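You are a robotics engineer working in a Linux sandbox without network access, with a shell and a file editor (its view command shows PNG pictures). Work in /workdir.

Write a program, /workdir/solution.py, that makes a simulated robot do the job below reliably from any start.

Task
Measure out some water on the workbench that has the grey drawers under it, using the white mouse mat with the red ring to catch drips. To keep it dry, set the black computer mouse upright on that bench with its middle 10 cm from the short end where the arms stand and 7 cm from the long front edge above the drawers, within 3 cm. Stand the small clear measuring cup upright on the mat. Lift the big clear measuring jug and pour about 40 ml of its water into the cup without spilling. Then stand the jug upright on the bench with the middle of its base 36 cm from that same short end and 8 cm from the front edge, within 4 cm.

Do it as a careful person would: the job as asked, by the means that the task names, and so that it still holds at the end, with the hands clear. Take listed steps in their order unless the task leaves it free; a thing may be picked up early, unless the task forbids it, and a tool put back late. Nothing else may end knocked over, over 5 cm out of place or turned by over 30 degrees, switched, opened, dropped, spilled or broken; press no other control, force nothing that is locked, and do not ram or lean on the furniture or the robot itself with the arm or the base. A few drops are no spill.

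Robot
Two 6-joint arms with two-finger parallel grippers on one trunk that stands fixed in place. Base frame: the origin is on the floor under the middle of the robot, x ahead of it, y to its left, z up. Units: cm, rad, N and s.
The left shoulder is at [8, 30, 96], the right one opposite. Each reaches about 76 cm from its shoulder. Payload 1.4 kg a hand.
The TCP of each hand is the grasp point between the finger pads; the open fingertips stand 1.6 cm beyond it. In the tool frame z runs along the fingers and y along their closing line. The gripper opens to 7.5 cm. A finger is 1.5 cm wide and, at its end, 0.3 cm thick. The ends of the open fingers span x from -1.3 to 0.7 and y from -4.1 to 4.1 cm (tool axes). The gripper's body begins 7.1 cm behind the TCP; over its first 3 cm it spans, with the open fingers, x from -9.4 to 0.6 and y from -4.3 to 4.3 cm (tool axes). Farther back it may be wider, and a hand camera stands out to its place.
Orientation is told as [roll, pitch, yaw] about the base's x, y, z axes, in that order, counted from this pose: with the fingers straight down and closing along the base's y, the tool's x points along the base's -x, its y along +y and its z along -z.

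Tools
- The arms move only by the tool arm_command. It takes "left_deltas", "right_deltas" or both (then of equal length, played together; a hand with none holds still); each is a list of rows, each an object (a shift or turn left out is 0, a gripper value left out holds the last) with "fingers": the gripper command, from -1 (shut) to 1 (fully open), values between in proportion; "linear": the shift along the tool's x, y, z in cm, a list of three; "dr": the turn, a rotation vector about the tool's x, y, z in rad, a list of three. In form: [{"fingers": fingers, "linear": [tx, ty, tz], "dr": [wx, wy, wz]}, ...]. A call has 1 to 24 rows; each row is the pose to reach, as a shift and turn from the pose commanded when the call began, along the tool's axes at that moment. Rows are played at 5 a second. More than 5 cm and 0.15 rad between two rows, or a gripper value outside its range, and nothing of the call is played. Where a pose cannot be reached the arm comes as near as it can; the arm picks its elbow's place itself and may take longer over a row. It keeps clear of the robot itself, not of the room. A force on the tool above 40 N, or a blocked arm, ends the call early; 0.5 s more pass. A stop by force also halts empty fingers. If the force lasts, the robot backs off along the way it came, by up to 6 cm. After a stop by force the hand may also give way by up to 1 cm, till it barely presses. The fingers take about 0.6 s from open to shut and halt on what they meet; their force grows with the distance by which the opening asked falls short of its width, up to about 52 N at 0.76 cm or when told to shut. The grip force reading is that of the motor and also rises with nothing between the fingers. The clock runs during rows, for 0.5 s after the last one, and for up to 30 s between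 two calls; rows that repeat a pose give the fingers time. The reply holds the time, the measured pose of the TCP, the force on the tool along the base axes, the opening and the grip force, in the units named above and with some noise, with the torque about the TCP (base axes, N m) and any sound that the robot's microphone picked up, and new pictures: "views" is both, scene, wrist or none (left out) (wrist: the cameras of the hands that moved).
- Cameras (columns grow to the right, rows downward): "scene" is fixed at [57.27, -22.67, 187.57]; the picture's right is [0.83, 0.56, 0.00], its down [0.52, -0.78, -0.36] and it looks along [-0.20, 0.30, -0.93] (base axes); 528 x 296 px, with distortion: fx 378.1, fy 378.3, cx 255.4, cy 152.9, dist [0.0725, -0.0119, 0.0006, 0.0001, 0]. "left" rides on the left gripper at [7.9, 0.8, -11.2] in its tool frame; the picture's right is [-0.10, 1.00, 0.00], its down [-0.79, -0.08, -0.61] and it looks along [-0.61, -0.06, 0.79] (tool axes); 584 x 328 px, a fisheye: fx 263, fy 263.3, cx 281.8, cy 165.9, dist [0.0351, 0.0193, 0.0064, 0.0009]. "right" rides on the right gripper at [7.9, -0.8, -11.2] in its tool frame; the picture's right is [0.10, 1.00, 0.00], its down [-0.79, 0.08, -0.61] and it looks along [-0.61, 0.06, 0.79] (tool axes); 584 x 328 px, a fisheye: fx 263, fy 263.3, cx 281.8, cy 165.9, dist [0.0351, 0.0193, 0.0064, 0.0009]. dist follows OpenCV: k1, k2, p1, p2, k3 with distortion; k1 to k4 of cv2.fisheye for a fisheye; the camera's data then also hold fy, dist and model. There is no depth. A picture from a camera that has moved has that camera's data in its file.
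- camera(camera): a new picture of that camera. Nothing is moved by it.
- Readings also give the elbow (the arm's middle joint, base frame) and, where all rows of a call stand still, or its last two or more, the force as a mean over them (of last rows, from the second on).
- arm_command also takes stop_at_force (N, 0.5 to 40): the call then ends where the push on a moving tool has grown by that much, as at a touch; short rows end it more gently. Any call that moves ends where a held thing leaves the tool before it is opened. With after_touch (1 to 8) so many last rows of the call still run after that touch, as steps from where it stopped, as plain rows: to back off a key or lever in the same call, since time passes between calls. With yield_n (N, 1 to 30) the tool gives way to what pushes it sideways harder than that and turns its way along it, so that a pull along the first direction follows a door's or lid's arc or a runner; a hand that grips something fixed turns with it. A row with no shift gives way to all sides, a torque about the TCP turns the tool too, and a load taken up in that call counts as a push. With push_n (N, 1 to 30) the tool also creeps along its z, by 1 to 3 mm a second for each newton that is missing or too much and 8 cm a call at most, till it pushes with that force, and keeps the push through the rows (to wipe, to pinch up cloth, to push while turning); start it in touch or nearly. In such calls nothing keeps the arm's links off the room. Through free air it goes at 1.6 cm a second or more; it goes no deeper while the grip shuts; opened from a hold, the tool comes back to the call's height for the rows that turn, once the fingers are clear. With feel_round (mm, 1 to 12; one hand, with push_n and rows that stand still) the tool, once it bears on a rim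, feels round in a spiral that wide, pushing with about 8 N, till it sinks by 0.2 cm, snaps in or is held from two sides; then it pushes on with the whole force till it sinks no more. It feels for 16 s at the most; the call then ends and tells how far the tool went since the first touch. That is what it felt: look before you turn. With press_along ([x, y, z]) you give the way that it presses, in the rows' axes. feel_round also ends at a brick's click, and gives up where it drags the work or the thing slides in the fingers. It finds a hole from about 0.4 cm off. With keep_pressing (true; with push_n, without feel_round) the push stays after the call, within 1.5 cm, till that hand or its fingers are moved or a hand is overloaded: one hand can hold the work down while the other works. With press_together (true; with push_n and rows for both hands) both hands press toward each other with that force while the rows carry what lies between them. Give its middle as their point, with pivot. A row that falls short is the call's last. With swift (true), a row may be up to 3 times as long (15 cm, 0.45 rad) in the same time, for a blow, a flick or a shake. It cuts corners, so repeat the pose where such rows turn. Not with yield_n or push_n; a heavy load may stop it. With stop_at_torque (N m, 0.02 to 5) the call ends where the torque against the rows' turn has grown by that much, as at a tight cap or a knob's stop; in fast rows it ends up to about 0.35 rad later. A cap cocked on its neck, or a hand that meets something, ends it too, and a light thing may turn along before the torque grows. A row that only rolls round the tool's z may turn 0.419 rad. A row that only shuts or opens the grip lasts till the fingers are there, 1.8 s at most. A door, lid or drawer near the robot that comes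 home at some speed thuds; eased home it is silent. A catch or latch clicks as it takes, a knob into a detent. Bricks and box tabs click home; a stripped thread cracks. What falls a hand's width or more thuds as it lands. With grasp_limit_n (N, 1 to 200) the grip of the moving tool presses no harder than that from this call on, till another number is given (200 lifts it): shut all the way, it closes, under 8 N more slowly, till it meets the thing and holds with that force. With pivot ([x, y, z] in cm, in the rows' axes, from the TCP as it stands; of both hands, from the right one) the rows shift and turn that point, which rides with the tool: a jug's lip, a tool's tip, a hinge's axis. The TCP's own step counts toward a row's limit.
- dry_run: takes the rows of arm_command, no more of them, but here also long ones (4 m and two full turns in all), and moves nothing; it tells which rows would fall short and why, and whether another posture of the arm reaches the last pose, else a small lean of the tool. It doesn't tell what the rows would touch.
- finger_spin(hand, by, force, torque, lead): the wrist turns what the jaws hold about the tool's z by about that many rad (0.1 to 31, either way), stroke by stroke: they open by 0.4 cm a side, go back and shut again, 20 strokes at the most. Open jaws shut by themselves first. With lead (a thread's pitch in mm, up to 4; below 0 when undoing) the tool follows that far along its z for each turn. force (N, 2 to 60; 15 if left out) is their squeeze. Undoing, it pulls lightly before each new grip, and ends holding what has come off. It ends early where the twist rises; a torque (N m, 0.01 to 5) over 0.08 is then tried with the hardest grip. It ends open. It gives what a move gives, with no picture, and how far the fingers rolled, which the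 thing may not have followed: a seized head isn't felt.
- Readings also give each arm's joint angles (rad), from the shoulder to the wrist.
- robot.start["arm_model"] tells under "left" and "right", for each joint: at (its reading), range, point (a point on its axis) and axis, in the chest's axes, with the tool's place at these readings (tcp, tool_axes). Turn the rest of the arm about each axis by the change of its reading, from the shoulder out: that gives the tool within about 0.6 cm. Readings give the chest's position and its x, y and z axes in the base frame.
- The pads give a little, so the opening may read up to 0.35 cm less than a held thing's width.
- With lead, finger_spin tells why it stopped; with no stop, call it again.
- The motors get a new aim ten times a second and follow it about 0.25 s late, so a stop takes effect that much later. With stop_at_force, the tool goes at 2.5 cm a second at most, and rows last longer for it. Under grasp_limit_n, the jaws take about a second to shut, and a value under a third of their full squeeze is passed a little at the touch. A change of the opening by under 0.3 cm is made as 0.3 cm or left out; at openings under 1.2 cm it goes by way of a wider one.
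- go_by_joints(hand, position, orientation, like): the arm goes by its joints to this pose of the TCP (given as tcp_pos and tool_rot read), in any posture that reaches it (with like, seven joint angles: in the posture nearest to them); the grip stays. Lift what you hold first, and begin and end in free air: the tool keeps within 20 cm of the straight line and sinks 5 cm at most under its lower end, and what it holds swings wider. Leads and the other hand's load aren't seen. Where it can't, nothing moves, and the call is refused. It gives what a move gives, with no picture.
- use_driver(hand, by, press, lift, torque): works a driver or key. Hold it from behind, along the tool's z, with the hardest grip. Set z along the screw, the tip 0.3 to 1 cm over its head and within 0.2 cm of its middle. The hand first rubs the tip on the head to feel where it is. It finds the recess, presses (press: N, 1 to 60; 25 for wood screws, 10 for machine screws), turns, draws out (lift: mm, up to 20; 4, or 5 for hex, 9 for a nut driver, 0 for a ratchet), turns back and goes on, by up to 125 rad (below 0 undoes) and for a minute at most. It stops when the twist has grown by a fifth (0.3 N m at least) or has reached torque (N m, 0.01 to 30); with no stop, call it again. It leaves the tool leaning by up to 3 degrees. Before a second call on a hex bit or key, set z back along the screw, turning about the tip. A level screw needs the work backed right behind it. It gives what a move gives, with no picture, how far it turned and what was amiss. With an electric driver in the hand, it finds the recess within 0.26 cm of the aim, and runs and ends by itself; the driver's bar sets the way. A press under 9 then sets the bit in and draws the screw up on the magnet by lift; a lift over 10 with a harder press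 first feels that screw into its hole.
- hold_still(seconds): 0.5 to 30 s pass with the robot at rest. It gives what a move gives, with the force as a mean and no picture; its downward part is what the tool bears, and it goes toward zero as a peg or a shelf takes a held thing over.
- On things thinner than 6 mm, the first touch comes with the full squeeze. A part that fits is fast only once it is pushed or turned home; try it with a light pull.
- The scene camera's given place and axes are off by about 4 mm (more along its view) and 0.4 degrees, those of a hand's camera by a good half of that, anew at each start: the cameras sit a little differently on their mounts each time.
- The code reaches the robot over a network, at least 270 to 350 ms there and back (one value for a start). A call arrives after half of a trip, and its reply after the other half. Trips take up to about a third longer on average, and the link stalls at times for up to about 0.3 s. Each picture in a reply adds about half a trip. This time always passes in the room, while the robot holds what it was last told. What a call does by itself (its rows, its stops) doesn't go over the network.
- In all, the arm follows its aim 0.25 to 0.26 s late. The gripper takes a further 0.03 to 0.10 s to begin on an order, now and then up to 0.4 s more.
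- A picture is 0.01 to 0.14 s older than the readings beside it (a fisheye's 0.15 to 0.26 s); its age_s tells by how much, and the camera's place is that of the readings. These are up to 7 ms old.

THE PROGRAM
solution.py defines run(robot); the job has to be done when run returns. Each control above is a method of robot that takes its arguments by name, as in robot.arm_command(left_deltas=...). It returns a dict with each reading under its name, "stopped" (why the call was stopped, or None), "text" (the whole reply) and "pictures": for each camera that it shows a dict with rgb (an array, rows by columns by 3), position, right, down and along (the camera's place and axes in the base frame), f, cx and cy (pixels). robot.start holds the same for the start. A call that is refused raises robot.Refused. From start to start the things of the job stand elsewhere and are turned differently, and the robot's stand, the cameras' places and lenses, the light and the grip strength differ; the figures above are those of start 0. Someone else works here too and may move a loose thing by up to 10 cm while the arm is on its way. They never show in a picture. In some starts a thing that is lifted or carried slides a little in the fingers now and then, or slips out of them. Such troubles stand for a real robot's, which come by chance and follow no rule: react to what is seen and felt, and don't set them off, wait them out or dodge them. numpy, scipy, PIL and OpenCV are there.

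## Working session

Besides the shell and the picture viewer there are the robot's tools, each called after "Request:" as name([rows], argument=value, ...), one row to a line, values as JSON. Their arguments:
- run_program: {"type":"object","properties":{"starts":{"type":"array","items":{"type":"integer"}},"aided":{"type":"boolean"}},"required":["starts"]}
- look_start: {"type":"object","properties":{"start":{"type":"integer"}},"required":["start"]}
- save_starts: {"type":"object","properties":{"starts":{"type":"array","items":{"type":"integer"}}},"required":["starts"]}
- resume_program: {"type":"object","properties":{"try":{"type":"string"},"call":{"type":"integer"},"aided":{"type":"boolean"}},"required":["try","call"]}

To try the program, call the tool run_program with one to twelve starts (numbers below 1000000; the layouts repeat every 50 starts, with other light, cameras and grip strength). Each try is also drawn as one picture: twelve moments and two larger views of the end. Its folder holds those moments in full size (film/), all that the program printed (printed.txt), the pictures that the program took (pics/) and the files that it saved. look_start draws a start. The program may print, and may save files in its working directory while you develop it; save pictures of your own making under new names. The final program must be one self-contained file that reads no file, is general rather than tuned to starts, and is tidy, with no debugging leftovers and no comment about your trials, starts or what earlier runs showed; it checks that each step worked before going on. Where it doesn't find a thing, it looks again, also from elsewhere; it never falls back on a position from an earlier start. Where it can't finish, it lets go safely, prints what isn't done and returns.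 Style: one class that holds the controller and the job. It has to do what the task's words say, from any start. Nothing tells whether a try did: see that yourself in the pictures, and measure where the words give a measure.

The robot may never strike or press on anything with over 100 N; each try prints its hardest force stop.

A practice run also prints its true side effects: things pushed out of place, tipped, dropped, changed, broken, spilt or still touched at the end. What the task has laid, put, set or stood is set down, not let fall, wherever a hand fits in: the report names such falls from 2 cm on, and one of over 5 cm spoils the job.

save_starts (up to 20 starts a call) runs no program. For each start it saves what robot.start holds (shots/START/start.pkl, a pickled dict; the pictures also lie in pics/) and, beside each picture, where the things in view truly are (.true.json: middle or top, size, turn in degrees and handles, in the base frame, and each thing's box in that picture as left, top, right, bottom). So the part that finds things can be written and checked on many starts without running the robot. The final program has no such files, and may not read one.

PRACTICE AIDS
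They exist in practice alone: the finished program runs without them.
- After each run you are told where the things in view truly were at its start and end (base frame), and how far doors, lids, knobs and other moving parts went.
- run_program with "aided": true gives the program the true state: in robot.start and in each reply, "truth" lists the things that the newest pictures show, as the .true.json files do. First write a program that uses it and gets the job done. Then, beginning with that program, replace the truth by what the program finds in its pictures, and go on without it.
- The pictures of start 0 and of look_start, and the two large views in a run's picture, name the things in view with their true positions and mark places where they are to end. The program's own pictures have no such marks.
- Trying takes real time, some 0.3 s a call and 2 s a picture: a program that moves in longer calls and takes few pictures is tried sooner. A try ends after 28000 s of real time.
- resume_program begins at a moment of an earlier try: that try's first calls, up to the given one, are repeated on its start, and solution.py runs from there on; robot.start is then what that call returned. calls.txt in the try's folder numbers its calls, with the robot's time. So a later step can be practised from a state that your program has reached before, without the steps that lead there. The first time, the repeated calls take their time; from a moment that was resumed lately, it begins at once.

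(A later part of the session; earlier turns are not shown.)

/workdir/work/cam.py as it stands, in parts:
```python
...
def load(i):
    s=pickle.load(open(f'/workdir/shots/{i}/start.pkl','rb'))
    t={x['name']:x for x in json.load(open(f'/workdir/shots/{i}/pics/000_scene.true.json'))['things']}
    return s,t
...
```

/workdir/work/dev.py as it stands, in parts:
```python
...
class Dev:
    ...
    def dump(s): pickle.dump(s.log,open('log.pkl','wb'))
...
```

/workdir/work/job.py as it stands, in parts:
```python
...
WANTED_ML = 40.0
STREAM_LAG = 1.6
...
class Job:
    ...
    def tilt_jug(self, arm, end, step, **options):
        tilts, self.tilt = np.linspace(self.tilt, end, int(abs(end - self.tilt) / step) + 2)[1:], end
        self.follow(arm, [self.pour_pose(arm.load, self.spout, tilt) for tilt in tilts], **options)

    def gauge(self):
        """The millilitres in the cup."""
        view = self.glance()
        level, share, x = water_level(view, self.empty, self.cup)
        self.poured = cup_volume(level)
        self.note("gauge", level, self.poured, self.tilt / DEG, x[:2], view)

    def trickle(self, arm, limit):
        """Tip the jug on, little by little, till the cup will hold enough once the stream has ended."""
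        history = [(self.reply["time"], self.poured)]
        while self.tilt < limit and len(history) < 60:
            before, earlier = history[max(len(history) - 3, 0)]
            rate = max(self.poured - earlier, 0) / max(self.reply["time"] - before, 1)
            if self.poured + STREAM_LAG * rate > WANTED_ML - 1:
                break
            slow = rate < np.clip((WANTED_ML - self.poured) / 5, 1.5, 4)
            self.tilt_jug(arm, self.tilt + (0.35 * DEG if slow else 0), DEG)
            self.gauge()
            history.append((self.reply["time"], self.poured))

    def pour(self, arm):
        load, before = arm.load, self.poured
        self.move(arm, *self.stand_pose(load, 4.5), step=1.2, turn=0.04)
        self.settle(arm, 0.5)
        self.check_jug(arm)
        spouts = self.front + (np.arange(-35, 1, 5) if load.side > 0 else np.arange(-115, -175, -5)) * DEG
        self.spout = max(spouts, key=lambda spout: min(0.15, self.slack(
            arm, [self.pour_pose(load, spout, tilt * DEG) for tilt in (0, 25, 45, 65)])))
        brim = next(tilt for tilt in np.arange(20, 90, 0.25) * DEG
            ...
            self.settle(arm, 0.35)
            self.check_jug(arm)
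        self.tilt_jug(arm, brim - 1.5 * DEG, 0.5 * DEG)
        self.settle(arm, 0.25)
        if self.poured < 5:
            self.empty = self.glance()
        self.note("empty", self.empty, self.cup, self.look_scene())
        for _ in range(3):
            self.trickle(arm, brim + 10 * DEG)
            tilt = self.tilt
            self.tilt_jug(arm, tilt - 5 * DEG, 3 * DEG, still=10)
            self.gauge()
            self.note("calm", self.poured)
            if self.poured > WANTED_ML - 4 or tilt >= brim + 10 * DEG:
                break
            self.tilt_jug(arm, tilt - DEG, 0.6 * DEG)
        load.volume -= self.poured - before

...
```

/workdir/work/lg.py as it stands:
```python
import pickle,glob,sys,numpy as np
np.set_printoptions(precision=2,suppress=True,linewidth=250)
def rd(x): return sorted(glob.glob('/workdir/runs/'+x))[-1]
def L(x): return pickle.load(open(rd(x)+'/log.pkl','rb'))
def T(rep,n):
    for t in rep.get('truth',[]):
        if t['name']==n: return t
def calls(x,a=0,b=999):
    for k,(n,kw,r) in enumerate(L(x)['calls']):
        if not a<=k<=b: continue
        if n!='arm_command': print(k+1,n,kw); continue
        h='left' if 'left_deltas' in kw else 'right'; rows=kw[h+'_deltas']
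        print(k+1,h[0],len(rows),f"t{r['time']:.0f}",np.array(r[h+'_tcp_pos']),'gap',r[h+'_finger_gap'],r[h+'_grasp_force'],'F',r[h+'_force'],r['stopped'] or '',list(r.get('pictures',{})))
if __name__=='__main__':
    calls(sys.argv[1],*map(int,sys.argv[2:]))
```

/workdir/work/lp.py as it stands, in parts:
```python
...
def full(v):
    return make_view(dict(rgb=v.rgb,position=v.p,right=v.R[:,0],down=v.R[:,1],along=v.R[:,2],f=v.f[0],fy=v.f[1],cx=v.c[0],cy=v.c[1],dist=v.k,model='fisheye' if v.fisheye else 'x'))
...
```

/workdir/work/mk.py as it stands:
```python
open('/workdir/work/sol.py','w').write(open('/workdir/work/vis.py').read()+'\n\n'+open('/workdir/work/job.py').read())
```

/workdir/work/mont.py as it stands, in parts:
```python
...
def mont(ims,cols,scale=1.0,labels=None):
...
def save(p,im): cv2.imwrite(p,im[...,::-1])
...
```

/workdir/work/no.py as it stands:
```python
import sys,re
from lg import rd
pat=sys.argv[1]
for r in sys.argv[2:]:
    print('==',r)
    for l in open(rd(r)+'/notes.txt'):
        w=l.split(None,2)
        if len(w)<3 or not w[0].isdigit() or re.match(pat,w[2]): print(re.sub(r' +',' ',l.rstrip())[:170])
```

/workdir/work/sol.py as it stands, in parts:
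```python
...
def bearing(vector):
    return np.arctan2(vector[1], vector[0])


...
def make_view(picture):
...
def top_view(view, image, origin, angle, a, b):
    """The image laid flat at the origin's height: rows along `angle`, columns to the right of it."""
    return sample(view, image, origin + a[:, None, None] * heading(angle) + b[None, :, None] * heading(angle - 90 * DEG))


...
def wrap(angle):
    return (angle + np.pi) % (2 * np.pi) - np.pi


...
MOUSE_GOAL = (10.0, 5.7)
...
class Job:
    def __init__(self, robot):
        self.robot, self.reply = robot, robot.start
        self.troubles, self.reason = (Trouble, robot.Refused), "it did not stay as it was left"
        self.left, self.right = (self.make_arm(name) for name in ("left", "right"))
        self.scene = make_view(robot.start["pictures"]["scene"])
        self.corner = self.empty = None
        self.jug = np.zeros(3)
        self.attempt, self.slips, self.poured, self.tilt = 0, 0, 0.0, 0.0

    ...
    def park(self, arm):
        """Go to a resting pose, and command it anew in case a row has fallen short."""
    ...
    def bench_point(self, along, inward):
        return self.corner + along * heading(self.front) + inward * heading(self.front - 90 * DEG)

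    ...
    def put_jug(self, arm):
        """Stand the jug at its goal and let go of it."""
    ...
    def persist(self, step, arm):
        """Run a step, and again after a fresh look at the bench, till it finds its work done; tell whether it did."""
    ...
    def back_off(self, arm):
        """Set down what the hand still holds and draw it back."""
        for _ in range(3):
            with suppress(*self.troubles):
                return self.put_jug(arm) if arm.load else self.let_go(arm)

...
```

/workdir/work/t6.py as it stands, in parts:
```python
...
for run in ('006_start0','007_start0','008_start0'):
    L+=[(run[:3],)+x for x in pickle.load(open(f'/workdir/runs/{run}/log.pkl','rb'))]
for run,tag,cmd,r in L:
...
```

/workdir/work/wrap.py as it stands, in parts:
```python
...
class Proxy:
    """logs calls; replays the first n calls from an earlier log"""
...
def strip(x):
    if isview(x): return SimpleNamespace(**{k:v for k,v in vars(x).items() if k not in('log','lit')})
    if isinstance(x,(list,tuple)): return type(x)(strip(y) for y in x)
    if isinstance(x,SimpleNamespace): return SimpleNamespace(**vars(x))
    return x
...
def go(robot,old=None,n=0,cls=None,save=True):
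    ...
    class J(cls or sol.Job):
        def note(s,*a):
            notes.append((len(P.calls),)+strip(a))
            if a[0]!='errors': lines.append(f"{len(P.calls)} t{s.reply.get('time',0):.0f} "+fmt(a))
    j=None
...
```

Request:
run_program(starts=[106,137,142,148,101,102,107,109,111,113], aided=true)

```text
start 106: the program ran to its end; ended at 253 s after 165 calls; force stops 0; side effects: none; picture: runs/022_start106/film.png
truly, at the start (base frame, cm): computer mouse middle [49.6, 4.9, 94.2], turned -117.0 degrees; workbench right end top [36.1, 4.9, 92.0], turned -135.0 degrees; measuring cup middle [43.0, -15.3, 94.5], turned 68.0 degrees; mouse pad middle [54.2, 1.8, 92.1], turned -115.0 degrees; measuring jug middle [60.2, 30.4, 99.2], turned 43.0 degrees; workbench middle [113.1, 50.6, 46.0], turned -135.0 degrees; degreaser can middle [60.1, -26.5, 101.4], turned -75.0 degrees; workshop sign middle [63.8, -15.3, 104.4], turned -132.0 degrees
truly, at the end (base frame, cm): computer mouse middle [32.9, 1.9, 93.9], turned -117.0 degrees; workbench right end top [36.1, 4.9, 92.0], turned -135.0 degrees; measuring cup middle [53.4, 1.4, 94.8], turned 69.0 degrees; mouse pad middle [54.3, 1.8, 92.1], turned -115.0 degrees; measuring jug middle [53.2, 20.9, 99.4], turned 47.0 degrees; workbench middle [113.1, 50.6, 46.0], turned -135.0 degrees; degreaser can middle [60.1, -26.5, 101.4], turned -75.0 degrees; workshop sign middle [63.8, -15.3, 104.4], turned -132.0 degrees; rear brake lever middle [39.5, 71.0, 112.8], turned to -0.0 degrees (shut 0.0, open 13.0)
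truly, parts that move: rear brake lever turns from 0 (shut) to 13 (open) degrees: -0 at the start, -0 to -0 on the way, -0 at the end; top chest drawer slides from 0 (shut) to 380 (open) mm: 0 at the start, 0 to 0 on the way, 0 at the end; second chest drawer slides from 0 (shut) to 380 (open) mm: 0 at the start, 0 to 0 on the way, 0 at the end; gear shifter turns from 0 (shut) to 60 (open) degrees: 0 at the start, 0 to 0 on the way, 0 at the end; third chest drawer slides from 0 (shut) to 380 (open) mm: 0 at the start, 0 to 0 on the way, 0 at the end
Done: about 42 ml are in the cup.

start 137: the program ran to its end; ended at 253 s after 169 calls; force stops 0; side effects: none; picture: runs/022_start137/film.png
truly, at the start (base frame, cm): computer mouse middle [49.6, 4.9, 94.2], turned -117.0 degrees; workbench right end top [36.1, 4.9, 92.0], turned -135.0 degrees; measuring cup middle [41.8, -14.2, 94.5], turned 11.0 degrees; mouse pad middle [54.2, 1.8, 92.1], turned -115.0 degrees; measuring jug middle [54.6, 24.1, 99.2], turned 38.0 degrees; workbench middle [113.1, 50.6, 46.0], turned -135.0 degrees; degreaser can middle [60.1, -26.5, 101.4], turned -75.0 degrees; workshop sign middle [63.8, -15.3, 104.4], turned -132.0 degrees; vice handle middle [-4.0, -50.6, 96.1], turned to 3960.0 degrees (shut 0.0, open 6300.0)
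truly, at the end (base frame, cm): computer mouse middle [33.1, 1.9, 93.9], turned -116.0 degrees; workbench right end top [36.1, 4.9, 92.0], turned -135.0 degrees; measuring cup middle [54.0, 1.5, 94.8], turned 12.0 degrees; mouse pad middle [54.3, 1.8, 92.1], turned -115.0 degrees; measuring jug middle [53.2, 20.9, 99.4], turned 42.0 degrees; workbench middle [113.1, 50.6, 46.0], turned -135.0 degrees; degreaser can middle [60.1, -26.5, 101.4], turned -75.0 degrees; workshop sign middle [63.8, -15.3, 104.4], turned -132.0 degrees; vice handle middle [-4.0, -50.6, 96.1], turned to 3960.0 degrees (shut 0.0, open 6300.0)
truly, parts that move: vice handle turns from 0 (shut) to 6300 (open) degrees: 3960 at the start, 3960 to 3960 on the way, 3960 at the end; top chest drawer slides from 0 (shut) to 380 (open) mm: 0 at the start, 0 to 0 on the way, 0 at the end; second chest drawer slides from 0 (shut) to 380 (open) mm: 0 at the start, 0 to 0 on the way, 0 at the end; rear brake lever turns from 0 (shut) to 13 (open) degrees: -0 at the start, -0 to -0 on the way, -0 at the end; gear shifter turns from 0 (shut) to 60 (open) degrees: 0 at the start, 0 to 0 on the way, 0 at the end; third chest drawer slides from 0 (shut) to 380 (open) mm: 0 at the start, 0 to 0 on the way, 0 at the end
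Done: about 38 ml are in the cup.

start 142: the program ran to its end; ended at 266 s after 174 calls; force stops 0; side effects: none; picture: runs/022_start142/film.png
truly, at the start (base frame, cm): computer mouse middle [49.6, 4.9, 94.2], turned -117.0 degrees; workbench right end top [36.1, 4.9, 92.0], turned -135.0 degrees; measuring cup middle [40.9, -13.2, 94.5], turned -108.0 degrees; mouse pad middle [54.2, 1.8, 92.1], turned -115.0 degrees; measuring jug middle [55.0, 25.0, 99.2], turned 51.0 degrees; workbench middle [113.1, 50.6, 46.0], turned -135.0 degrees; degreaser can middle [60.1, -26.5, 101.4], turned -75.0 degrees; workshop sign middle [63.8, -15.3, 104.4], turned -132.0 degrees; vice handle middle [-4.0, -50.6, 96.1], turned to 3960.0 degrees (shut 0.0, open 6300.0)
truly, at the end (base frame, cm): computer mouse middle [33.2, 2.0, 93.9], turned -119.0 degrees; workbench right end top [36.1, 4.9, 92.0], turned -135.0 degrees; measuring cup middle [54.1, 1.4, 94.8], turned -107.0 degrees; mouse pad middle [54.3, 1.8, 92.1], turned -115.0 degrees; measuring jug middle [53.6, 21.1, 99.4], turned 45.0 degrees; workbench middle [113.1, 50.6, 46.0], turned -135.0 degrees; degreaser can middle [60.1, -26.5, 101.4], turned -75.0 degrees; workshop sign middle [63.8, -15.3, 104.4], turned -132.0 degrees; rear brake lever middle [39.5, 71.0, 112.8], turned to -0.0 degrees (shut 0.0, open 13.0)
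truly, parts that move: vice handle turns from 0 (shut) to 6300 (open) degrees: 3960 at the start, 3960 to 3960 on the way, 3960 at the end; rear brake lever turns from 0 (shut) to 13 (open) degrees: -0 at the start, -0 to -0 on the way, -0 at the end; top chest drawer slides from 0 (shut) to 380 (open) mm: 0 at the start, 0 to 0 on the way, 0 at the end; second chest drawer slides from 0 (shut) to 380 (open) mm: 0 at the start, 0 to 0 on the way, 0 at the end; gear shifter turns from 0 (shut) to 60 (open) degrees: 0 at the start, 0 to 0 on the way, 0 at the end; third chest drawer slides from 0 (shut) to 380 (open) mm: 0 at the start, 0 to 0 on the way, 0 at the end
Done: about 41 ml are in the cup.

start 148: the program ran to its end; ended at 272 s after 174 calls; force stops 0; side effects: none; picture: runs/022_start148/film.png
truly, at the start (base frame, cm): computer mouse middle [49.6, 4.9, 94.2], turned -117.0 degrees; workbench right end top [36.1, 4.9, 92.0], turned -135.0 degrees; measuring cup middle [42.4, -15.9, 94.5], turned 83.0 degrees; mouse pad middle [54.2, 1.8, 92.1], turned -115.0 degrees; measuring jug middle [60.1, 30.5, 99.2], turned 49.0 degrees; workbench middle [113.1, 50.6, 46.0], turned -135.0 degrees; degreaser can middle [60.1, -26.5, 101.4], turned -75.0 degrees; workshop sign middle [63.8, -15.3, 104.4], turned -132.0 degrees
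truly, at the end (base frame, cm): computer mouse middle [33.4, 2.0, 93.9], turned -117.0 degrees; workbench right end top [36.1, 4.9, 92.0], turned -135.0 degrees; measuring cup middle [54.1, 1.3, 94.8], turned 74.0 degrees; mouse pad middle [54.2, 1.8, 92.1], turned -115.0 degrees; measuring jug middle [53.5, 21.3, 99.4], turned 43.0 degrees; workbench middle [113.1, 50.6, 46.0], turned -135.0 degrees; degreaser can middle [60.1, -26.5, 101.4], turned -75.0 degrees; workshop sign middle [63.8, -15.3, 104.4], turned -132.0 degrees; gear shifter middle [37.9, 70.4, 116.2], turned to 0.0 degrees (shut 0.0, open 60.0); rear brake lever middle [39.5, 71.0, 112.8], turned to -0.0 degrees (shut 0.0, open 13.0)
truly, parts that move: gear shifter turns from 0 (shut) to 60 (open) degrees: 0 at the start, 0 to 0 on the way, 0 at the end; rear brake lever turns from 0 (shut) to 13 (open) degrees: -0 at the start, -0 to -0 on the way, -0 at the end; top chest drawer slides from 0 (shut) to 380 (open) mm: 0 at the start, 0 to 0 on the way, 0 at the end; second chest drawer slides from 0 (shut) to 380 (open) mm: 0 at the start, 0 to 0 on the way, 0 at the end; third chest drawer slides from 0 (shut) to 380 (open) mm: 0 at the start, 0 to 0 on the way, 0 at the end
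Done: about 47 ml are in the cup.

start 101: the program ran to its end; ended at 311 s after 209 calls; force stops 0; side effects: none; picture: runs/022_start101/film.png
truly, at the start (base frame, cm): computer mouse middle [49.6, 4.9, 94.2], turned -117.0 degrees; workbench right end top [36.1, 4.9, 92.0], turned -135.0 degrees; measuring cup middle [41.6, -12.3, 94.5], turned -179.0 degrees; mouse pad middle [54.2, 1.8, 92.1], turned -115.0 degrees; measuring jug middle [56.2, 25.1, 99.2], turned -135.0 degrees; workbench middle [113.1, 50.6, 46.0], turned -135.0 degrees; degreaser can middle [60.1, -26.5, 101.4], turned -75.0 degrees; workshop sign middle [63.8, -15.3, 104.4], turned -132.0 degrees
truly, at the end (base frame, cm): computer mouse middle [32.9, 2.2, 93.9], turned -114.0 degrees; workbench right end top [36.1, 4.9, 92.0], turned -135.0 degrees; measuring cup middle [54.0, 1.6, 94.8], turned -180.0 degrees; mouse pad middle [54.2, 1.8, 92.1], turned -115.0 degrees; measuring jug middle [51.9, 18.7, 99.5], turned -134.0 degrees; workbench middle [113.1, 50.6, 46.0], turned -135.0 degrees; degreaser can middle [60.1, -26.5, 101.4], turned -75.0 degrees; workshop sign middle [63.8, -15.3, 104.4], turned -132.0 degrees; gear shifter middle [37.9, 70.4, 116.2], turned to 0.0 degrees (shut 0.0, open 60.0); rear brake lever middle [39.5, 71.0, 112.8], turned to -0.0 degrees (shut 0.0, open 13.0)
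truly, parts that move: gear shifter turns from 0 (shut) to 60 (open) degrees: 0 at the start, 0 to 0 on the way, 0 at the end; rear brake lever turns from 0 (shut) to 13 (open) degrees: -0 at the start, -0 to -0 on the way, -0 at the end; top chest drawer slides from 0 (shut) to 380 (open) mm: 0 at the start, 0 to 0 on the way, 0 at the end; second chest drawer slides from 0 (shut) to 380 (open) mm: 0 at the start, 0 to 0 on the way, 0 at the end
Done: about 39 ml are in the cup.

start 102: the program ran to its end; ended at 255 s after 177 calls; force stops 0; side effects: none; picture: runs/022_start102/film.png
truly, at the start (base frame, cm): computer mouse middle [49.6, 4.9, 94.2], turned -117.0 degrees; workbench right end top [36.1, 4.9, 92.0], turned -135.0 degrees; measuring cup middle [38.1, -9.4, 94.5], turned -11.0 degrees; mouse pad middle [54.2, 1.8, 92.1], turned -115.0 degrees; measuring jug middle [56.2, 25.1, 99.2], turned -135.0 degrees; workbench middle [113.1, 50.6, 46.0], turned -135.0 degrees; degreaser can middle [60.1, -26.5, 101.4], turned -75.0 degrees; workshop sign middle [63.8, -15.3, 104.4], turned -132.0 degrees; vice handle middle [-4.0, -50.6, 96.1], turned to 3960.0 degrees (shut 0.0, open 6300.0)
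truly, at the end (base frame, cm): computer mouse middle [33.8, 1.6, 93.9], turned -117.0 degrees; workbench right end top [36.1, 4.9, 92.0], turned -135.0 degrees; measuring cup middle [54.1, 1.8, 94.8], turned -11.0 degrees; mouse pad middle [54.3, 1.8, 92.1], turned -115.0 degrees; measuring jug middle [51.8, 18.9, 99.4], turned -135.0 degrees; workbench middle [113.1, 50.6, 46.0], turned -135.0 degrees; degreaser can middle [60.1, -26.5, 101.4], turned -75.0 degrees; workshop sign middle [63.8, -15.3, 104.4], turned -132.0 degrees; vice handle middle [-4.0, -50.6, 96.1], turned to 3960.0 degrees (shut 0.0, open 6300.0)
truly, parts that move: vice handle turns from 0 (shut) to 6300 (open) degrees: 3960 at the start, 3960 to 3960 on the way, 3960 at the end; top chest drawer slides from 0 (shut) to 380 (open) mm: 0 at the start, 0 to 0 on the way, 0 at the end; second chest drawer slides from 0 (shut) to 380 (open) mm: 0 at the start, 0 to 0 on the way, 0 at the end; rear brake lever turns from 0 (shut) to 13 (open) degrees: -0 at the start, -0 to -0 on the way, -0 at the end; gear shifter turns from 0 (shut) to 60 (open) degrees: 0 at the start, 0 to 0 on the way, 0 at the end
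Done: about 44 ml are in the cup.

start 107: the program ran to its end; ended at 253 s after 175 calls; force stops 0; side effects: none; picture: runs/022_start107/film.png
truly, at the start (base frame, cm): computer mouse middle [49.6, 4.9, 94.2], turned -117.0 degrees; workbench right end top [36.1, 4.9, 92.0], turned -135.0 degrees; measuring cup middle [42.1, -16.7, 94.5], turned 77.0 degrees; mouse pad middle [54.2, 1.8, 92.1], turned -115.0 degrees; measuring jug middle [56.2, 25.1, 99.2], turned -135.0 degrees; workbench middle [113.1, 50.6, 46.0], turned -135.0 degrees; degreaser can middle [60.1, -26.5, 101.4], turned -75.0 degrees; workshop sign middle [63.8, -15.3, 104.4], turned -132.0 degrees
truly, at the end (base frame, cm): computer mouse middle [33.3, 1.8, 93.9], turned -117.0 degrees; workbench right end top [36.1, 4.9, 92.0], turned -135.0 degrees; measuring cup middle [54.4, 1.6, 94.8], turned 76.0 degrees; mouse pad middle [54.3, 1.8, 92.1], turned -115.0 degrees; measuring jug middle [51.5, 18.5, 99.5], turned -135.0 degrees; workbench middle [113.1, 50.6, 46.0], turned -135.0 degrees; degreaser can middle [60.1, -26.5, 101.4], turned -75.0 degrees; workshop sign middle [63.8, -15.3, 104.4], turned -132.0 degrees; gear shifter middle [37.9, 70.4, 116.2], turned to 0.0 degrees (shut 0.0, open 60.0); rear brake lever middle [39.5, 71.0, 112.8], turned to -0.0 degrees (shut 0.0, open 13.0)
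truly, parts that move: gear shifter turns from 0 (shut) to 60 (open) degrees: 0 at the start, 0 to 0 on the way, 0 at the end; rear brake lever turns from 0 (shut) to 13 (open) degrees: -0 at the start, -0 to -0 on the way, -0 at the end; top chest drawer slides from 0 (shut) to 380 (open) mm: 0 at the start, 0 to 0 on the way, 0 at the end; second chest drawer slides from 0 (shut) to 380 (open) mm: 0 at the start, 0 to 0 on the way, 0 at the end
Done: about 43 ml are in the cup.

start 109: the program ran to its end; ended at 252 s after 168 calls; force stops 0; side effects: none; picture: runs/022_start109/film.png
truly, at the start (base frame, cm): computer mouse middle [49.6, 4.9, 94.2], turned -117.0 degrees; workbench right end top [36.1, 4.9, 92.0], turned -135.0 degrees; measuring cup middle [38.7, -10.5, 94.5], turned 107.0 degrees; mouse pad middle [54.2, 1.8, 92.1], turned -115.0 degrees; measuring jug middle [56.2, 25.1, 99.2], turned -135.0 degrees; workbench middle [113.1, 50.6, 46.0], turned -135.0 degrees; workshop sign middle [63.8, -15.3, 104.4], turned -132.0 degrees; vice handle middle [-4.0, -50.6, 96.1], turned to 3960.0 degrees (shut 0.0, open 6300.0)
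truly, at the end (base frame, cm): computer mouse middle [33.6, 2.0, 93.9], turned -117.0 degrees; workbench right end top [36.1, 4.9, 92.0], turned -135.0 degrees; measuring cup middle [53.9, 1.0, 94.8], turned 107.0 degrees; mouse pad middle [54.3, 1.8, 92.1], turned -115.0 degrees; measuring jug middle [52.1, 18.7, 99.5], turned -136.0 degrees; workbench middle [113.1, 50.6, 46.0], turned -135.0 degrees; degreaser can middle [60.1, -26.5, 101.4], turned -75.0 degrees; workshop sign middle [63.8, -15.3, 104.4], turned -132.0 degrees; gear shifter middle [37.9, 70.4, 116.2], turned to 0.0 degrees (shut 0.0, open 60.0); rear brake lever middle [39.5, 71.0, 112.8], turned to -0.0 degrees (shut 0.0, open 13.0)
truly, parts that move: vice handle turns from 0 (shut) to 6300 (open) degrees: 3960 at the start, 3960 to 3960 on the way, 3960 at the end; gear shifter turns from 0 (shut) to 60 (open) degrees: 0 at the start, 0 to 0 on the way, 0 at the end; rear brake lever turns from 0 (shut) to 13 (open) degrees: -0 at the start, -0 to -0 on the way, -0 at the end; top chest drawer slides from 0 (shut) to 380 (open) mm: 0 at the start, 0 to 0 on the way, 0 at the end; second chest drawer slides from 0 (shut) to 380 (open) mm: 0 at the start, 0 to 0 on the way, 0 at the end
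Done: about 45 ml are in the cup.

start 111: the program ran to its end; ended at 288 s after 203 calls; force stops 0; side effects: none; picture: runs/022_start111/film.png
truly, at the start (base frame, cm): computer mouse middle [49.6, 4.9, 94.2], turned -117.0 degrees; workbench right end top [36.1, 4.9, 92.0], turned -135.0 degrees; measuring cup middle [40.7, -14.2, 94.5], turned 8.0 degrees; mouse pad middle [54.2, 1.8, 92.1], turned -115.0 degrees; measuring jug middle [57.2, 26.6, 99.2], turned -132.0 degrees; workbench middle [113.1, 50.6, 46.0], turned -135.0 degrees; degreaser can middle [60.1, -26.5, 101.4], turned -75.0 degrees; workshop sign middle [63.8, -15.3, 104.4], turned -132.0 degrees; vice handle middle [-4.0, -50.6, 96.1], turned to 3960.0 degrees (shut 0.0, open 6300.0)
truly, at the end (base frame, cm): computer mouse middle [33.3, 1.9, 93.9], turned -117.0 degrees; workbench right end top [36.1, 4.9, 92.0], turned -135.0 degrees; measuring cup middle [54.4, 1.7, 94.8], turned 8.0 degrees; mouse pad middle [54.3, 1.8, 92.1], turned -115.0 degrees; measuring jug middle [52.0, 19.0, 99.4], turned -135.0 degrees; workbench middle [113.1, 50.6, 46.0], turned -135.0 degrees; degreaser can middle [60.1, -26.5, 101.4], turned -75.0 degrees; workshop sign middle [63.8, -15.3, 104.4], turned -132.0 degrees; vice handle middle [-4.0, -50.6, 96.1], turned to 3960.0 degrees (shut 0.0, open 6300.0); gear shifter middle [37.9, 70.4, 116.2], turned to 0.0 degrees (shut 0.0, open 60.0); rear brake lever middle [39.5, 71.0, 112.8], turned to -0.0 degrees (shut 0.0, open 13.0)
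truly, parts that move: vice handle turns from 0 (shut) to 6300 (open) degrees: 3960 at the start, 3960 to 3960 on the way, 3960 at the end; gear shifter turns from 0 (shut) to 60 (open) degrees: 0 at the start, 0 to 0 on the way, 0 at the end; rear brake lever turns from 0 (shut) to 13 (open) degrees: -0 at the start, -0 to -0 on the way, -0 at the end; top chest drawer slides from 0 (shut) to 380 (open) mm: 0 at the start, 0 to 0 on the way, 0 at the end; second chest drawer slides from 0 (shut) to 380 (open) mm: 0 at the start, 0 to 0 on the way, 0 at the end
Done: about 40 ml are in the cup.

start 113: the program ran to its end; ended at 259 s after 179 calls; force stops 0; side effects: none; picture: runs/022_start113/film.png
truly, at the start (base frame, cm): computer mouse middle [49.6, 4.9, 94.2], turned -117.0 degrees; workbench right end top [36.1, 4.9, 92.0], turned -135.0 degrees; measuring cup middle [38.7, -13.2, 94.5], turned 15.0 degrees; mouse pad middle [54.2, 1.8, 92.1], turned -115.0 degrees; measuring jug middle [61.2, 28.8, 99.2], turned -134.0 degrees; workbench middle [113.1, 50.6, 46.0], turned -135.0 degrees; workshop sign middle [63.8, -15.3, 104.4], turned -132.0 degrees; top chest drawer middle [75.7, 22.4, 73.7], slid to 0.0 (shut 0.0, open 38.0); second chest drawer middle [75.7, 22.4, 67.6], slid to 0.0 (shut 0.0, open 38.0)
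truly, at the end (base frame, cm): computer mouse middle [33.1, 1.9, 93.9], turned -117.0 degrees; workbench right end top [36.1, 4.9, 92.0], turned -135.0 degrees; measuring cup middle [54.3, 1.4, 94.8], turned 15.0 degrees; mouse pad middle [54.3, 1.8, 92.1], turned -115.0 degrees; measuring jug middle [52.6, 18.4, 99.5], turned -135.0 degrees; workbench middle [113.1, 50.6, 46.0], turned -135.0 degrees; degreaser can middle [60.1, -26.5, 101.4], turned -75.0 degrees; workshop sign middle [63.8, -15.3, 104.4], turned -132.0 degrees
truly, parts that move: top chest drawer slides from 0 (shut) to 380 (open) mm: 0 at the start, 0 to 0 on the way, 0 at the end; second chest drawer slides from 0 (shut) to 380 (open) mm: 0 at the start, 0 to 0 on the way, 0 at the end; rear brake lever turns from 0 (shut) to 13 (open) degrees: -0 at the start, -0 to -0 on the way, -0 at the end; gear shifter turns from 0 (shut) to 60 (open) degrees: 0 at the start, 0 to 0 on the way, 0 at the end; third chest drawer slides from 0 (shut) to 380 (open) mm: 0 at the start, 0 to 0 on the way, 0 at the end
Done: about 38 ml are in the cup.
```

```bash
cd /workdir/work; cat > sm.py <<'E'
from lg import *; import os
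DEG=np.pi/180
for d in sorted(sum((glob.glob('/workdir/runs/'+x) for x in sys.argv[1:]),[])):
    r=os.path.basename(d); N=L(r)['notes']; f=lambda k,i=2:[n[i] for n in N if n[1]==k]
    lo=lambda k,i=2: '%.2f'%min(f(k,i) or [9])
    print(r[9:],'mouse',lo('mouse'),lo('mouse near'),'cup',lo('cup'),lo('cup near'),lo('watch'),lo('cup stands'),'jug',lo('jug wide'),lo('jug'),lo('jug',5),lo('jug near'),lo('jug stands'),'trk %d'%min([max(x) for x in f('track',3)] or [0]),'agree',min([x or 0 for x in f('look',3)]),'miss %.1f'%max(f('miss') or [0]),np.round(f('calm')),[x[:22] for x in f('trouble')])
E
python sm.py '022_*'; cat > tr.py <<'E'
from lg import *; import os
for d in sorted(sum((glob.glob('/workdir/runs/'+x) for x in sys.argv[1:]),[])):
    r=os.path.basename(d); g=L(r); N=g['notes']; brim=[n for n in N if n[1]=='brim'][-1][2]
    G=[n for n in N if n[1]=='gauge']; k=max(0,next(i for i,n in enumerate(G) if n[3]>3)-1)
    print(r[9:],'dt %.1f'%np.median(np.diff([g['calls'][n[0]-2][2]['time'] for n in G])),' '.join('%.1f:%.0f'%(n[4]-brim,n[3]) for n in G[k:]))
E
python tr.py '020_*' '021_*' '022_*' 2>&1 | grep -v "^ \|Trace\|Error"
```

```text
101 mouse 0.36 0.47 cup 0.45 0.51 0.51 0.47 jug 0.69 0.99 0.31 0.75 0.80 trk 43 agree 106 miss 0.0 [30. 39.] ['the left arm was stopp']
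102 mouse 0.37 0.47 cup 0.33 0.43 0.48 0.45 jug 0.69 1.00 0.32 0.84 0.85 trk 44 agree 124 miss 0.0 [44.] []
106 mouse 0.38 0.45 cup 0.46 0.55 0.46 0.46 jug 0.67 0.98 0.27 0.86 0.78 trk 61 agree 119 miss 0.0 [42.] []
107 mouse 0.35 0.48 cup 0.48 0.54 0.49 0.46 jug 0.65 0.90 0.31 0.77 0.80 trk 46 agree 100 miss 0.0 [43.] []
109 mouse 0.36 0.43 cup 0.42 0.47 0.49 0.42 jug 0.55 0.85 0.28 0.85 0.97 trk 55 agree 87 miss 0.0 [45.] []
111 mouse 0.35 0.48 cup 0.50 -0.08 0.52 0.52 jug 0.70 0.98 0.25 0.84 0.78 trk 45 agree 104 miss 0.6 [30. 40.] ['the cup is not where i']
113 mouse 0.34 0.44 cup 0.46 0.44 0.48 0.44 jug 0.50 0.88 0.39 0.53 0.88 trk 36 agree 86 miss 0.0 [38.] []
137 mouse 0.37 0.49 cup 0.39 0.38 0.49 0.46 jug 0.72 0.97 0.28 0.81 0.85 trk 48 agree 102 miss 0.0 [28. 38.] []
142 mouse 0.37 0.45 cup 0.45 0.43 0.50 0.47 jug 0.76 0.93 0.32 0.83 0.84 trk 58 agree 113 miss 0.0 [41.] []
148 mouse 0.33 0.42 cup 0.46 0.49 0.51 0.49 jug 0.70 0.94 0.23 0.71 0.82 trk 48 agree 87 miss 0.0 [47.] []
15 dt 1.5 2.4:0 2.7:18 2.7:18 2.7:17 3.1:19 3.4:25 3.8:28 3.8:36 -1.2:40
17 dt 1.6 4.1:0 4.4:20 4.4:24 4.4:26 4.8:27 5.1:33 5.1:35 0.1:43
```

```bash
cd /workdir/work; python tr.py '020_start[48]*' 020_start39 '021_*' '022_*'; grep -n trouble ../runs/022_start101/notes.txt | cut -c1-250; python - <<'E'
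import sys; sys.argv=['']
from lg import *
g=L('022_start101')
k=[i for i,c in enumerate(g['calls']) if c[2].get('stopped')][0]
calls('022_start101',k-5,k+5); print(g['calls'][k][2]['text'][-400:])
E
```

```text
39 dt 1.7 2.7:0 3.0:7 3.4:10 3.7:14 4.1:19 4.4:19 4.8:28 4.8:28 4.8:31 5.1:38 0.1:42
46 dt 1.7 3.7:1 4.1:15 4.1:18 4.1:23 4.4:23 4.8:25 5.1:28 5.5:33 5.5:43 0.5:46
8 dt 1.6 3.0:0 3.4:17 3.4:22 3.4:23 3.7:25 4.1:32 4.1:38 -0.9:42
10 dt 1.7 3.4:1 3.7:16 3.7:17 3.7:22 4.1:24 4.4:26 4.8:28 5.1:32 5.5:39 0.5:44
20 dt 1.6 3.4:3 3.7:16 3.7:24 3.7:27 3.7:31 3.7:36 -1.3:39
27 dt 1.6 2.0:1 2.3:7 2.7:15 3.0:24 3.0:27 3.0:31 3.0:36 -2.0:38
3 dt 1.5 2.7:0 3.0:4 3.4:16 3.4:19 3.4:23 3.8:26 4.1:28 4.5:35 -0.5:41
101 dt 1.6 3.7:0 4.1:20 4.1:27 -0.9:30 3.4:31 3.8:31 4.1:33 4.5:36 4.5:37 4.8:40 -0.2:39
102 dt 1.5 2.7:0 3.0:4 3.4:16 3.4:22 3.4:25 3.4:27 3.7:30 4.1:32 4.4:40 -0.6:44
106 dt 1.6 2.3:0 2.7:10 3.0:15 3.0:22 3.0:24 3.4:28 3.7:33 3.7:38 -1.3:42
107 dt 1.6 3.0:0 3.4:5 3.8:16 3.8:20 3.8:24 4.1:27 4.5:28 4.8:34 4.8:41 -0.2:43
109 dt 1.6 3.1:0 3.4:10 3.8:16 3.8:24 3.8:27 3.8:28 4.1:28 4.5:29 4.8:33 5.2:38 0.2:45
111 dt 1.5 4.4:1 4.8:18 4.8:27 -0.2:30 4.1:31 4.5:33 4.8:35 5.2:40 0.2:40
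113 dt 1.5 3.8:3 4.1:17 4.1:20 4.1:23 4.5:26 4.8:33 -0.2:38
137 dt 1.5 2.7:0 3.0:18 3.0:27 -2.0:28 2.4:28 2.7:28 3.1:31 3.4:34 3.4:39 -1.6:38
142 dt 1.7 3.4:0 3.7:12 4.1:2 4.4:20 4.8:24 4.8:30 4.8:34 -0.2:41
148 dt 1.7 2.4:0 2.7:4 3.1:14 3.1:20 3.1:24 3.4:27 3.8:30 4.1:32 4.5:35 4.8:43 -0.2:47
10:23 t38 trouble the left arm was stopped: stopped in row 11 (left hand): the held thing left the tool; the commanded pose is now the measured one
18 l 4 t28 [48.53  4.95 95.28] gap 7.5 0.1 F [-8.7, 5.4, -3.4]  []
19 l 2 t29 [48.66  4.87 95.13] gap 7.5 0.0 F [-5.3, 3.1, -1.4]  []
20 l 7 t33 [48.94  4.77 95.06] gap 5.48 16.1 F [0.5, -0.6, 1.3]  []
21 l 3 t34 [48.63  4.84 95.77] gap 5.48 16.3 F [-8.8, 5.5, -5.0]  []
22 l 2 t35 [48.83  4.89 96.56] gap 5.48 16.7 F [-5.4, 2.9, -3.4]  []
23 l 14 t38 [36.28  2.34 96.54] gap 4.85 10.3 F [0.3, 1.5, 0.9] stopped in row 11 (left hand): the held thing left the tool; the commanded pose is now the measured one []
24 l 4 t40 [36.52  2.38 96.86] gap 6.91 0.0 F [-2.9, 2.2, -1.9]  []
25 l 8 t42 [ 33.53   4.07 102.42] gap 6.91 0.1 F [0.9, -0.2, -3.7]  []
26 l 4 t44 [ 32.1    4.72 109.82] gap 6.91 0.1 F [-2.5, 5.3, -5.6]  []
27 l 12 t47 [ 29.39  35.61 106.15] gap 6.91 0.0 F [-2.5, -2.4, -5.0]  []
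28 go_by_joints {'hand': 'left', 'position': [29.268865328962633, 35.734719478858295, 106.23468064600374], 'orientation': [0.01079972207909939, -0.4460814432797686, 0.03666898597875449], 'like': [-0.255, -0.311, 0.0, 1.773, 1.236, 1.492, -0.197]}
p: 7.5
right_grasp_force: 0.0
right_joint angles: [0.002, -0.297, 0.0, 1.773, 1.232, 1.569, 0.0]
right_elbow: [0.3, -30.01, 121.21]
left joints allow a turn about the tool's z of: [2.443, -1.745]
chest position: [-0.02, -0.0, 96.01]
chest axes: [[1.0, 0.0, 0.0], [0.0, 1.0, 0.0], [0.0, 0.0, 1.0]]
stopped in row 11 (left hand): the held thing left the tool; the commanded pose is now the measured one
```

```bash
cd /workdir/work; python - <<'E'
s=open('job.py').read()
old=s[s.index("    def trickle(self"):s.index("    def pour(self")]
new='''    def trickle(self, arm, limit):
        """Tip the jug on, little by little, till the cup will hold enough once the stream has ended."""
        history = [(self.reply["time"], self.poured)]
        while self.tilt < limit and len(history) < 60:
            before, earlier = history[max(len(history) - 3, 0)]
            rate = max(self.poured - earlier, 0) / max(self.reply["time"] - before, 1)
            if self.poured + STREAM_LAG * rate > WANTED_ML - 2.5:
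                break
            slow = rate < np.clip((WANTED_ML - self.poured) / 6, 1.3, 4)
            self.tilt_jug(arm, self.tilt + slow * (0.35 if self.poured < 3 else 0.22) * DEG, DEG)
            self.gauge()
            history.append((self.reply["time"], self.poured))

'''
s=s.replace(old,new)
s=s.replace("self.trickle(arm, brim + 10 * DEG)","self.trickle(arm, brim + 9 * DEG)").replace("self.poured > WANTED_ML - 4 or tilt >= brim + 10 * DEG","self.poured > WANTED_ML - 3.5 or tilt >= brim + 9 * DEG")
open('job.py','w').write(s)
E
python mk.py; cat > pud.py <<'E'
from lg import *; from sol import *; from lp import full; from mont import *; import os
ims=[];lab=[]
for d in sorted(sum((glob.glob('/workdir/runs/'+x) for x in sys.argv[1:]),[])):
    r=os.path.basename(d); N=L(r)['notes']
    try: a=full([n for n in N if n[1]=='after'][-1][2]); b=full([n for n in N if n[1]=='track'][0][-1][0]); cup=[n for n in N if n[1]=='watch'][-1][3]
    except IndexError: continue
    g=np.arange(-9,9,0.08); az=bearing(cup-a.p)
    A,B=(top_view(v,cv2.GaussianBlur(v.log,(0,0),0.7),cup,az,g[::-1],g) for v in(a,b)); D=np.nan_to_num(A-B); D-=np.median(D,(0,1))
    ims.append(np.clip(128+400*D,0,255).astype(np.uint8)); lab.append(r[9:])
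save('a.png',mont(ims,6,1,lab))
E
rm -f a.png; python pud.py '022_*' '021_*' '020_*'
```

```text
(no output)
```

View /workdir/work/a.png

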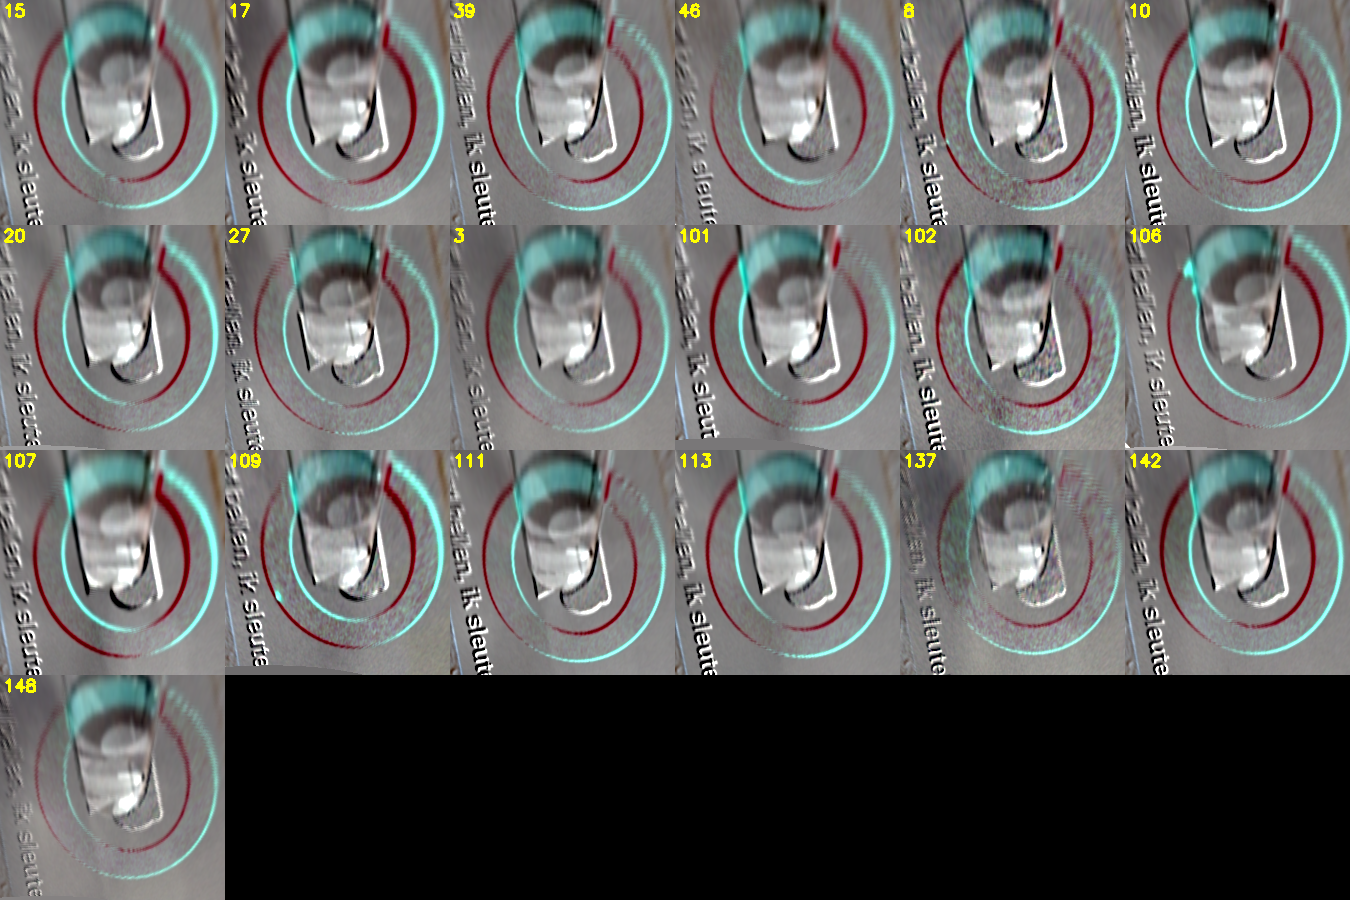

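```bash
cd /workdir/work; python no.py 'jug taken|tilted|brim|bare|watch|lift' 018_start17 | cut -c1-110; python lg.py 018_start17 74 86 | cut -c1-130; grep -n "def take_jug" -A32 sol018.py | grep -n "load\|self\.[a-z_]* =" | cut -c1-160; grep -n "def pour(" -A8 sol018.py | cut -c1-140
```

```text
== 018_start17
53 t94 watch 0.80 [54.1 0.85 92.3 ] [-0.1 -0.5 0. ]
55 t94 bare
78 t133 jug taken 0.97 [ 0.06 -0.02 -0.01]
85 t145 brim 53.00
91 t159 tilted 25.00 [ 47.91 18.9 112.22]
94 t163 tilted 39.00 [ 48.14 18.04 110.62]
97 t167 tilted 46.00 [ 48.52 16.96 109.62]
75 l 7 t130 [61.9  30.9  97.09] gap 0.97 51.0 F [-4.8, -0.6, -0.2]  []
76 camera {'camera': 'scene'}
77 l 2 t131 [61.95 30.81 97.23] gap 0.97 51.3 F [-8.0, -1.8, -5.9]  ['left']
78 l 2 t133 [61.96 30.79 97.26] gap 0.97 50.2 F [-4.3, -0.1, -5.8]  ['left']
79 l 8 t135 [62.01 30.81 97.3 ] gap 0.97 50.6 F [-4.8, -1.6, -5.1]  []
80 l 8 t138 [62.22 30.94 99.  ] gap 0.97 51.2 F [-1.7, 0.0, -9.5]  []
81 l 2 t139 [62.07 30.87 99.87] gap 0.97 50.9 F [5.6, 1.9, -6.5]  []
82 l 8 t142 [ 60.04  26.13 105.  ] gap 1.59 22.7 F [-0.2, 0.9, -8.7]  []
83 camera {'camera': 'right'}
84 l 2 t144 [ 59.86  25.8  105.28] gap 0.97 50.9 F [2.6, 0.6, -5.3]  ['left']
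85 l 2 t145 [ 59.86  25.8  105.29] gap 0.97 50.4 F [1.8, 1.1, -4.6]  ['left']
86 l 24 t151 [ 51.29  19.16 105.47] gap 0.97 51.1 F [1.6, -0.7, -4.0]  []
87 l 6 t153 [ 49.28  18.07 106.  ] gap 0.97 50.8 F [-5.8, 5.7, -9.6]  []
17:883-        load = arm.load = SimpleNamespace(p=(axis - held) @ axes, R=axes.T @ jug_axes(spout, 0), volume=volume)
18:884-        self.note("jug taken", self.gap(arm), held - p, load, self.look_scene(), self.look(arm, False))
22:888-        self.stand = self.front + (0 if side > 0 else np.pi)
23:889-        self.move(arm, *self.hand_for(load, self.bench_point(*JUG_GOAL) + 7.8 * UP, jug_axes(self.stand, 0)), step=1.2, turn=0.04)
28:894-        self.spout = max(pours, key=lambda pour: min(0.15, self.slack(arm, [self.pour_pose(load, pour, t * DEG) for t in (0, 25, 45, 65)])))
925:    def pour(self):
926-        arm, load = self.left, self.left.load
927-        tilts = np.arange(20, 85, 0.25) * DEG
928-        brim = next(t for t in tilts if jug_water(load.volume, jug_axes(0, t))[1] < 0)
929-        self.note("brim", brim / DEG)
930-        self.move(arm, *self.pour_pose(load, self.spout, 0), step=1.5, turn=0.05)
931-        self.settle(arm, 0.6)
932-        self.tilt = 0
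933-        for end in (25 * DEG, brim - 14 * DEG, brim - 7 * DEG):
```

```bash
cd /workdir/work; cat > exp2.py <<'E'
import pickle,wrap,sol,sol018
from sol import *
def go(robot,run='018_start17',n=82):
    old=pickle.load(open(f'/workdir/runs/{run}/log.pkl','rb'))
    P=wrap.Proxy(None,old,n); notes=[]; lines=[]
    class O(sol018.Job):
        def note(s,*a): notes.append((len(P.calls),)+a)
    o=O(P)
    try: o.run()
    except StopIteration: pass
    P.r=robot; P.Refused=robot.Refused
    bare=[x for x in notes if x[1]=='bare'][-1][-1]; jug=[x for x in notes if x[1]=='jug'][-1]; notes.clear()
    s0=[make_view(r['pictures']['scene']) for nm,kw,r in old['calls'][53:70] if nm=='camera' and 'scene' in r['pictures']][0]
    class J(sol.Job):
        def note(s,*a):
            notes.append((len(P.calls),)+wrap.strip(a))
            if a[0]!='errors': lines.append(f"{len(P.calls)} t{s.reply.get('time',0):.0f} "+wrap.fmt(a))
    j=J(P); keep=dict(j.__dict__); j.__dict__.update(o.__dict__); j.tilt=0.0; j.poured=0.0; j.slips=0; j.attempt=0
    j.reply=old['calls'][n-1][2]; arm=j.left; j.bare=(bare,s0); j.level=jug[4]; j.jug=jug[3]; j.mouse=j.bench_point(*MOUSE_GOAL)
    l=arm.load; l.gripped=(l.p,l.R); l.slip=np.zeros(6); l.side=1 if o.stand==o.front else -1
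    try:
        try: j.pour(arm); j.put_jug(arm)
        except j.troubles as t: j.note('trouble',str(t)); j.back_off(arm)
        print(j.persist(j.measure_out,arm),j.persist(j.shift_jug,arm),j.poured); j.park(j.left); j.park(j.right)
    except Exception:
        import traceback; lines.append(traceback.format_exc()); print(lines[-1][-300:])
    open('notes.txt','w').write('\n'.join(lines)+'\n'); pickle.dump(dict(start=P.start,calls=P.calls,notes=notes),open('log.pkl','wb'))
E
cat > ../solution.py <<'E'
import sys
sys.path.insert(0,'/workdir/work')
import exp2
def run(robot): exp2.go(robot)
E
python - <<'E'
import exp2
class R:
    Refused=KeyError
    def __getattr__(s,n): raise SystemExit('live call '+n)
exp2.go(R())
E
```

```text
Traceback (most recent call last):
  File "<stdin>", line 5, in <module>
  File "/workdir/work/exp2.py", line 5, in go
    P=wrap.Proxy(None,old,n); notes=[]; lines=[]
      ^^^^^^^^^^
AttributeError: 'function' object has no attribute 'Proxy'
```

Request:
resume_program(try="018_start17", call=82, aided=true)

```text
start 17: the program crashed; ended at 142 s after 0 calls; force stops 0; side effects: jug is still touched; something was spilt; picture: runs/023_start17/film.png
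truly, at the start (base frame, cm): computer mouse middle [49.6, 4.9, 94.2], turned -117.0 degrees; workbench right end top [36.1, 4.9, 92.0], turned -135.0 degrees; measuring cup middle [37.8, -10.7, 94.5], turned -15.0 degrees; mouse pad middle [54.2, 1.8, 92.1], turned -115.0 degrees; measuring jug middle [55.2, 25.5, 99.2], turned 44.0 degrees; workbench middle [113.1, 50.6, 46.0], turned -135.0 degrees; degreaser can middle [60.1, -26.5, 101.4], turned -75.0 degrees; workshop sign middle [63.8, -15.3, 104.4], turned -132.0 degrees; vice handle middle [-4.0, -50.6, 96.1], turned to 3960.0 degrees (shut 0.0, open 6300.0)
truly, at the end (base frame, cm): computer mouse middle [32.9, 1.2, 93.9], turned -117.0 degrees; workbench right end top [36.1, 4.9, 92.0], turned -135.0 degrees; measuring cup middle [54.0, 1.1, 94.8], turned -17.0 degrees; mouse pad middle [54.2, 1.8, 92.1], turned -115.0 degrees; measuring jug middle [53.5, 19.9, 105.6], turned 46.0 degrees; workbench middle [113.1, 50.6, 46.0], turned -135.0 degrees; workshop sign middle [63.8, -15.3, 104.4], turned -132.0 degrees; degreaser can middle [60.1, -26.5, 101.4], turned -75.0 degrees; brake bleed syringe middle [90.0, -13.5, 100.8], turned -135.0 degrees; top chest drawer middle [75.7, 22.4, 73.7], slid to 0.0 (shut 0.0, open 38.0); tied diagnostic lead hank middle [83.0, -19.5, 118.7], turned -84.0 degrees; charger lead middle [95.7, 8.8, 100.9]; second chest drawer middle [75.7, 22.4, 67.6], slid to 0.0 (shut 0.0, open 38.0); flat screwdriver middle [92.9, -8.6, 113.4], turned -45.0 degrees
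truly, parts that move: vice handle turns from 0 (shut) to 6300 (open) degrees: 3960 at the start, 3960 to 3960 on the way, 3960 at the end; top chest drawer slides from 0 (shut) to 380 (open) mm: 0 at the start, 0 to 0 on the way, 0 at the end; second chest drawer slides from 0 (shut) to 380 (open) mm: 0 at the start, 0 to 0 on the way, 0 at the end; third chest drawer slides from 0 (shut) to 380 (open) mm: 0 at the start, 0 to 0 on the way, 0 at the end
Traceback (most recent call last):
  File "solution.py", line 4, in run
    def run(robot): exp2.go(robot)
                    ~~~~~~~^^^^^^^
  File "/workdir/work/exp2.py", line 5, in go
    P=wrap.Proxy(None,old,n); notes=[]; lines=[]
      ^^^^^^^^^^
AttributeError: 'function' object has no attribute 'Proxy'
```

```bash
cd /workdir/work; sed -i 's/^import pickle,wrap,sol,sol018$/import pickle,sol,sol018/; s/^from sol import \*$/from sol import *\nimport wrap/' exp2.py; python - <<'E'
import exp2
class R:
    Refused=KeyError
    def __getattr__(s,n): raise SystemExit('live call '+n)
exp2.go(R())
E
ls ../runs/023_start17 ../runs/023_start17/film; grep -n "spil" -r ../runs/023_start17/*.txt | head -3
```

```text
../runs/023_start17:
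calls.txt
film
film.png
printed.txt
solution.py

../runs/023_start17/film:
00_0s.png
01_11s.png
02_23s.png
03_35s.png
04_46s.png
05_60s.png
06_79s.png
07_89s.png
08_102s.png
09_114s.png
10_130s.png
11_142s.pnglive call arm_command
```

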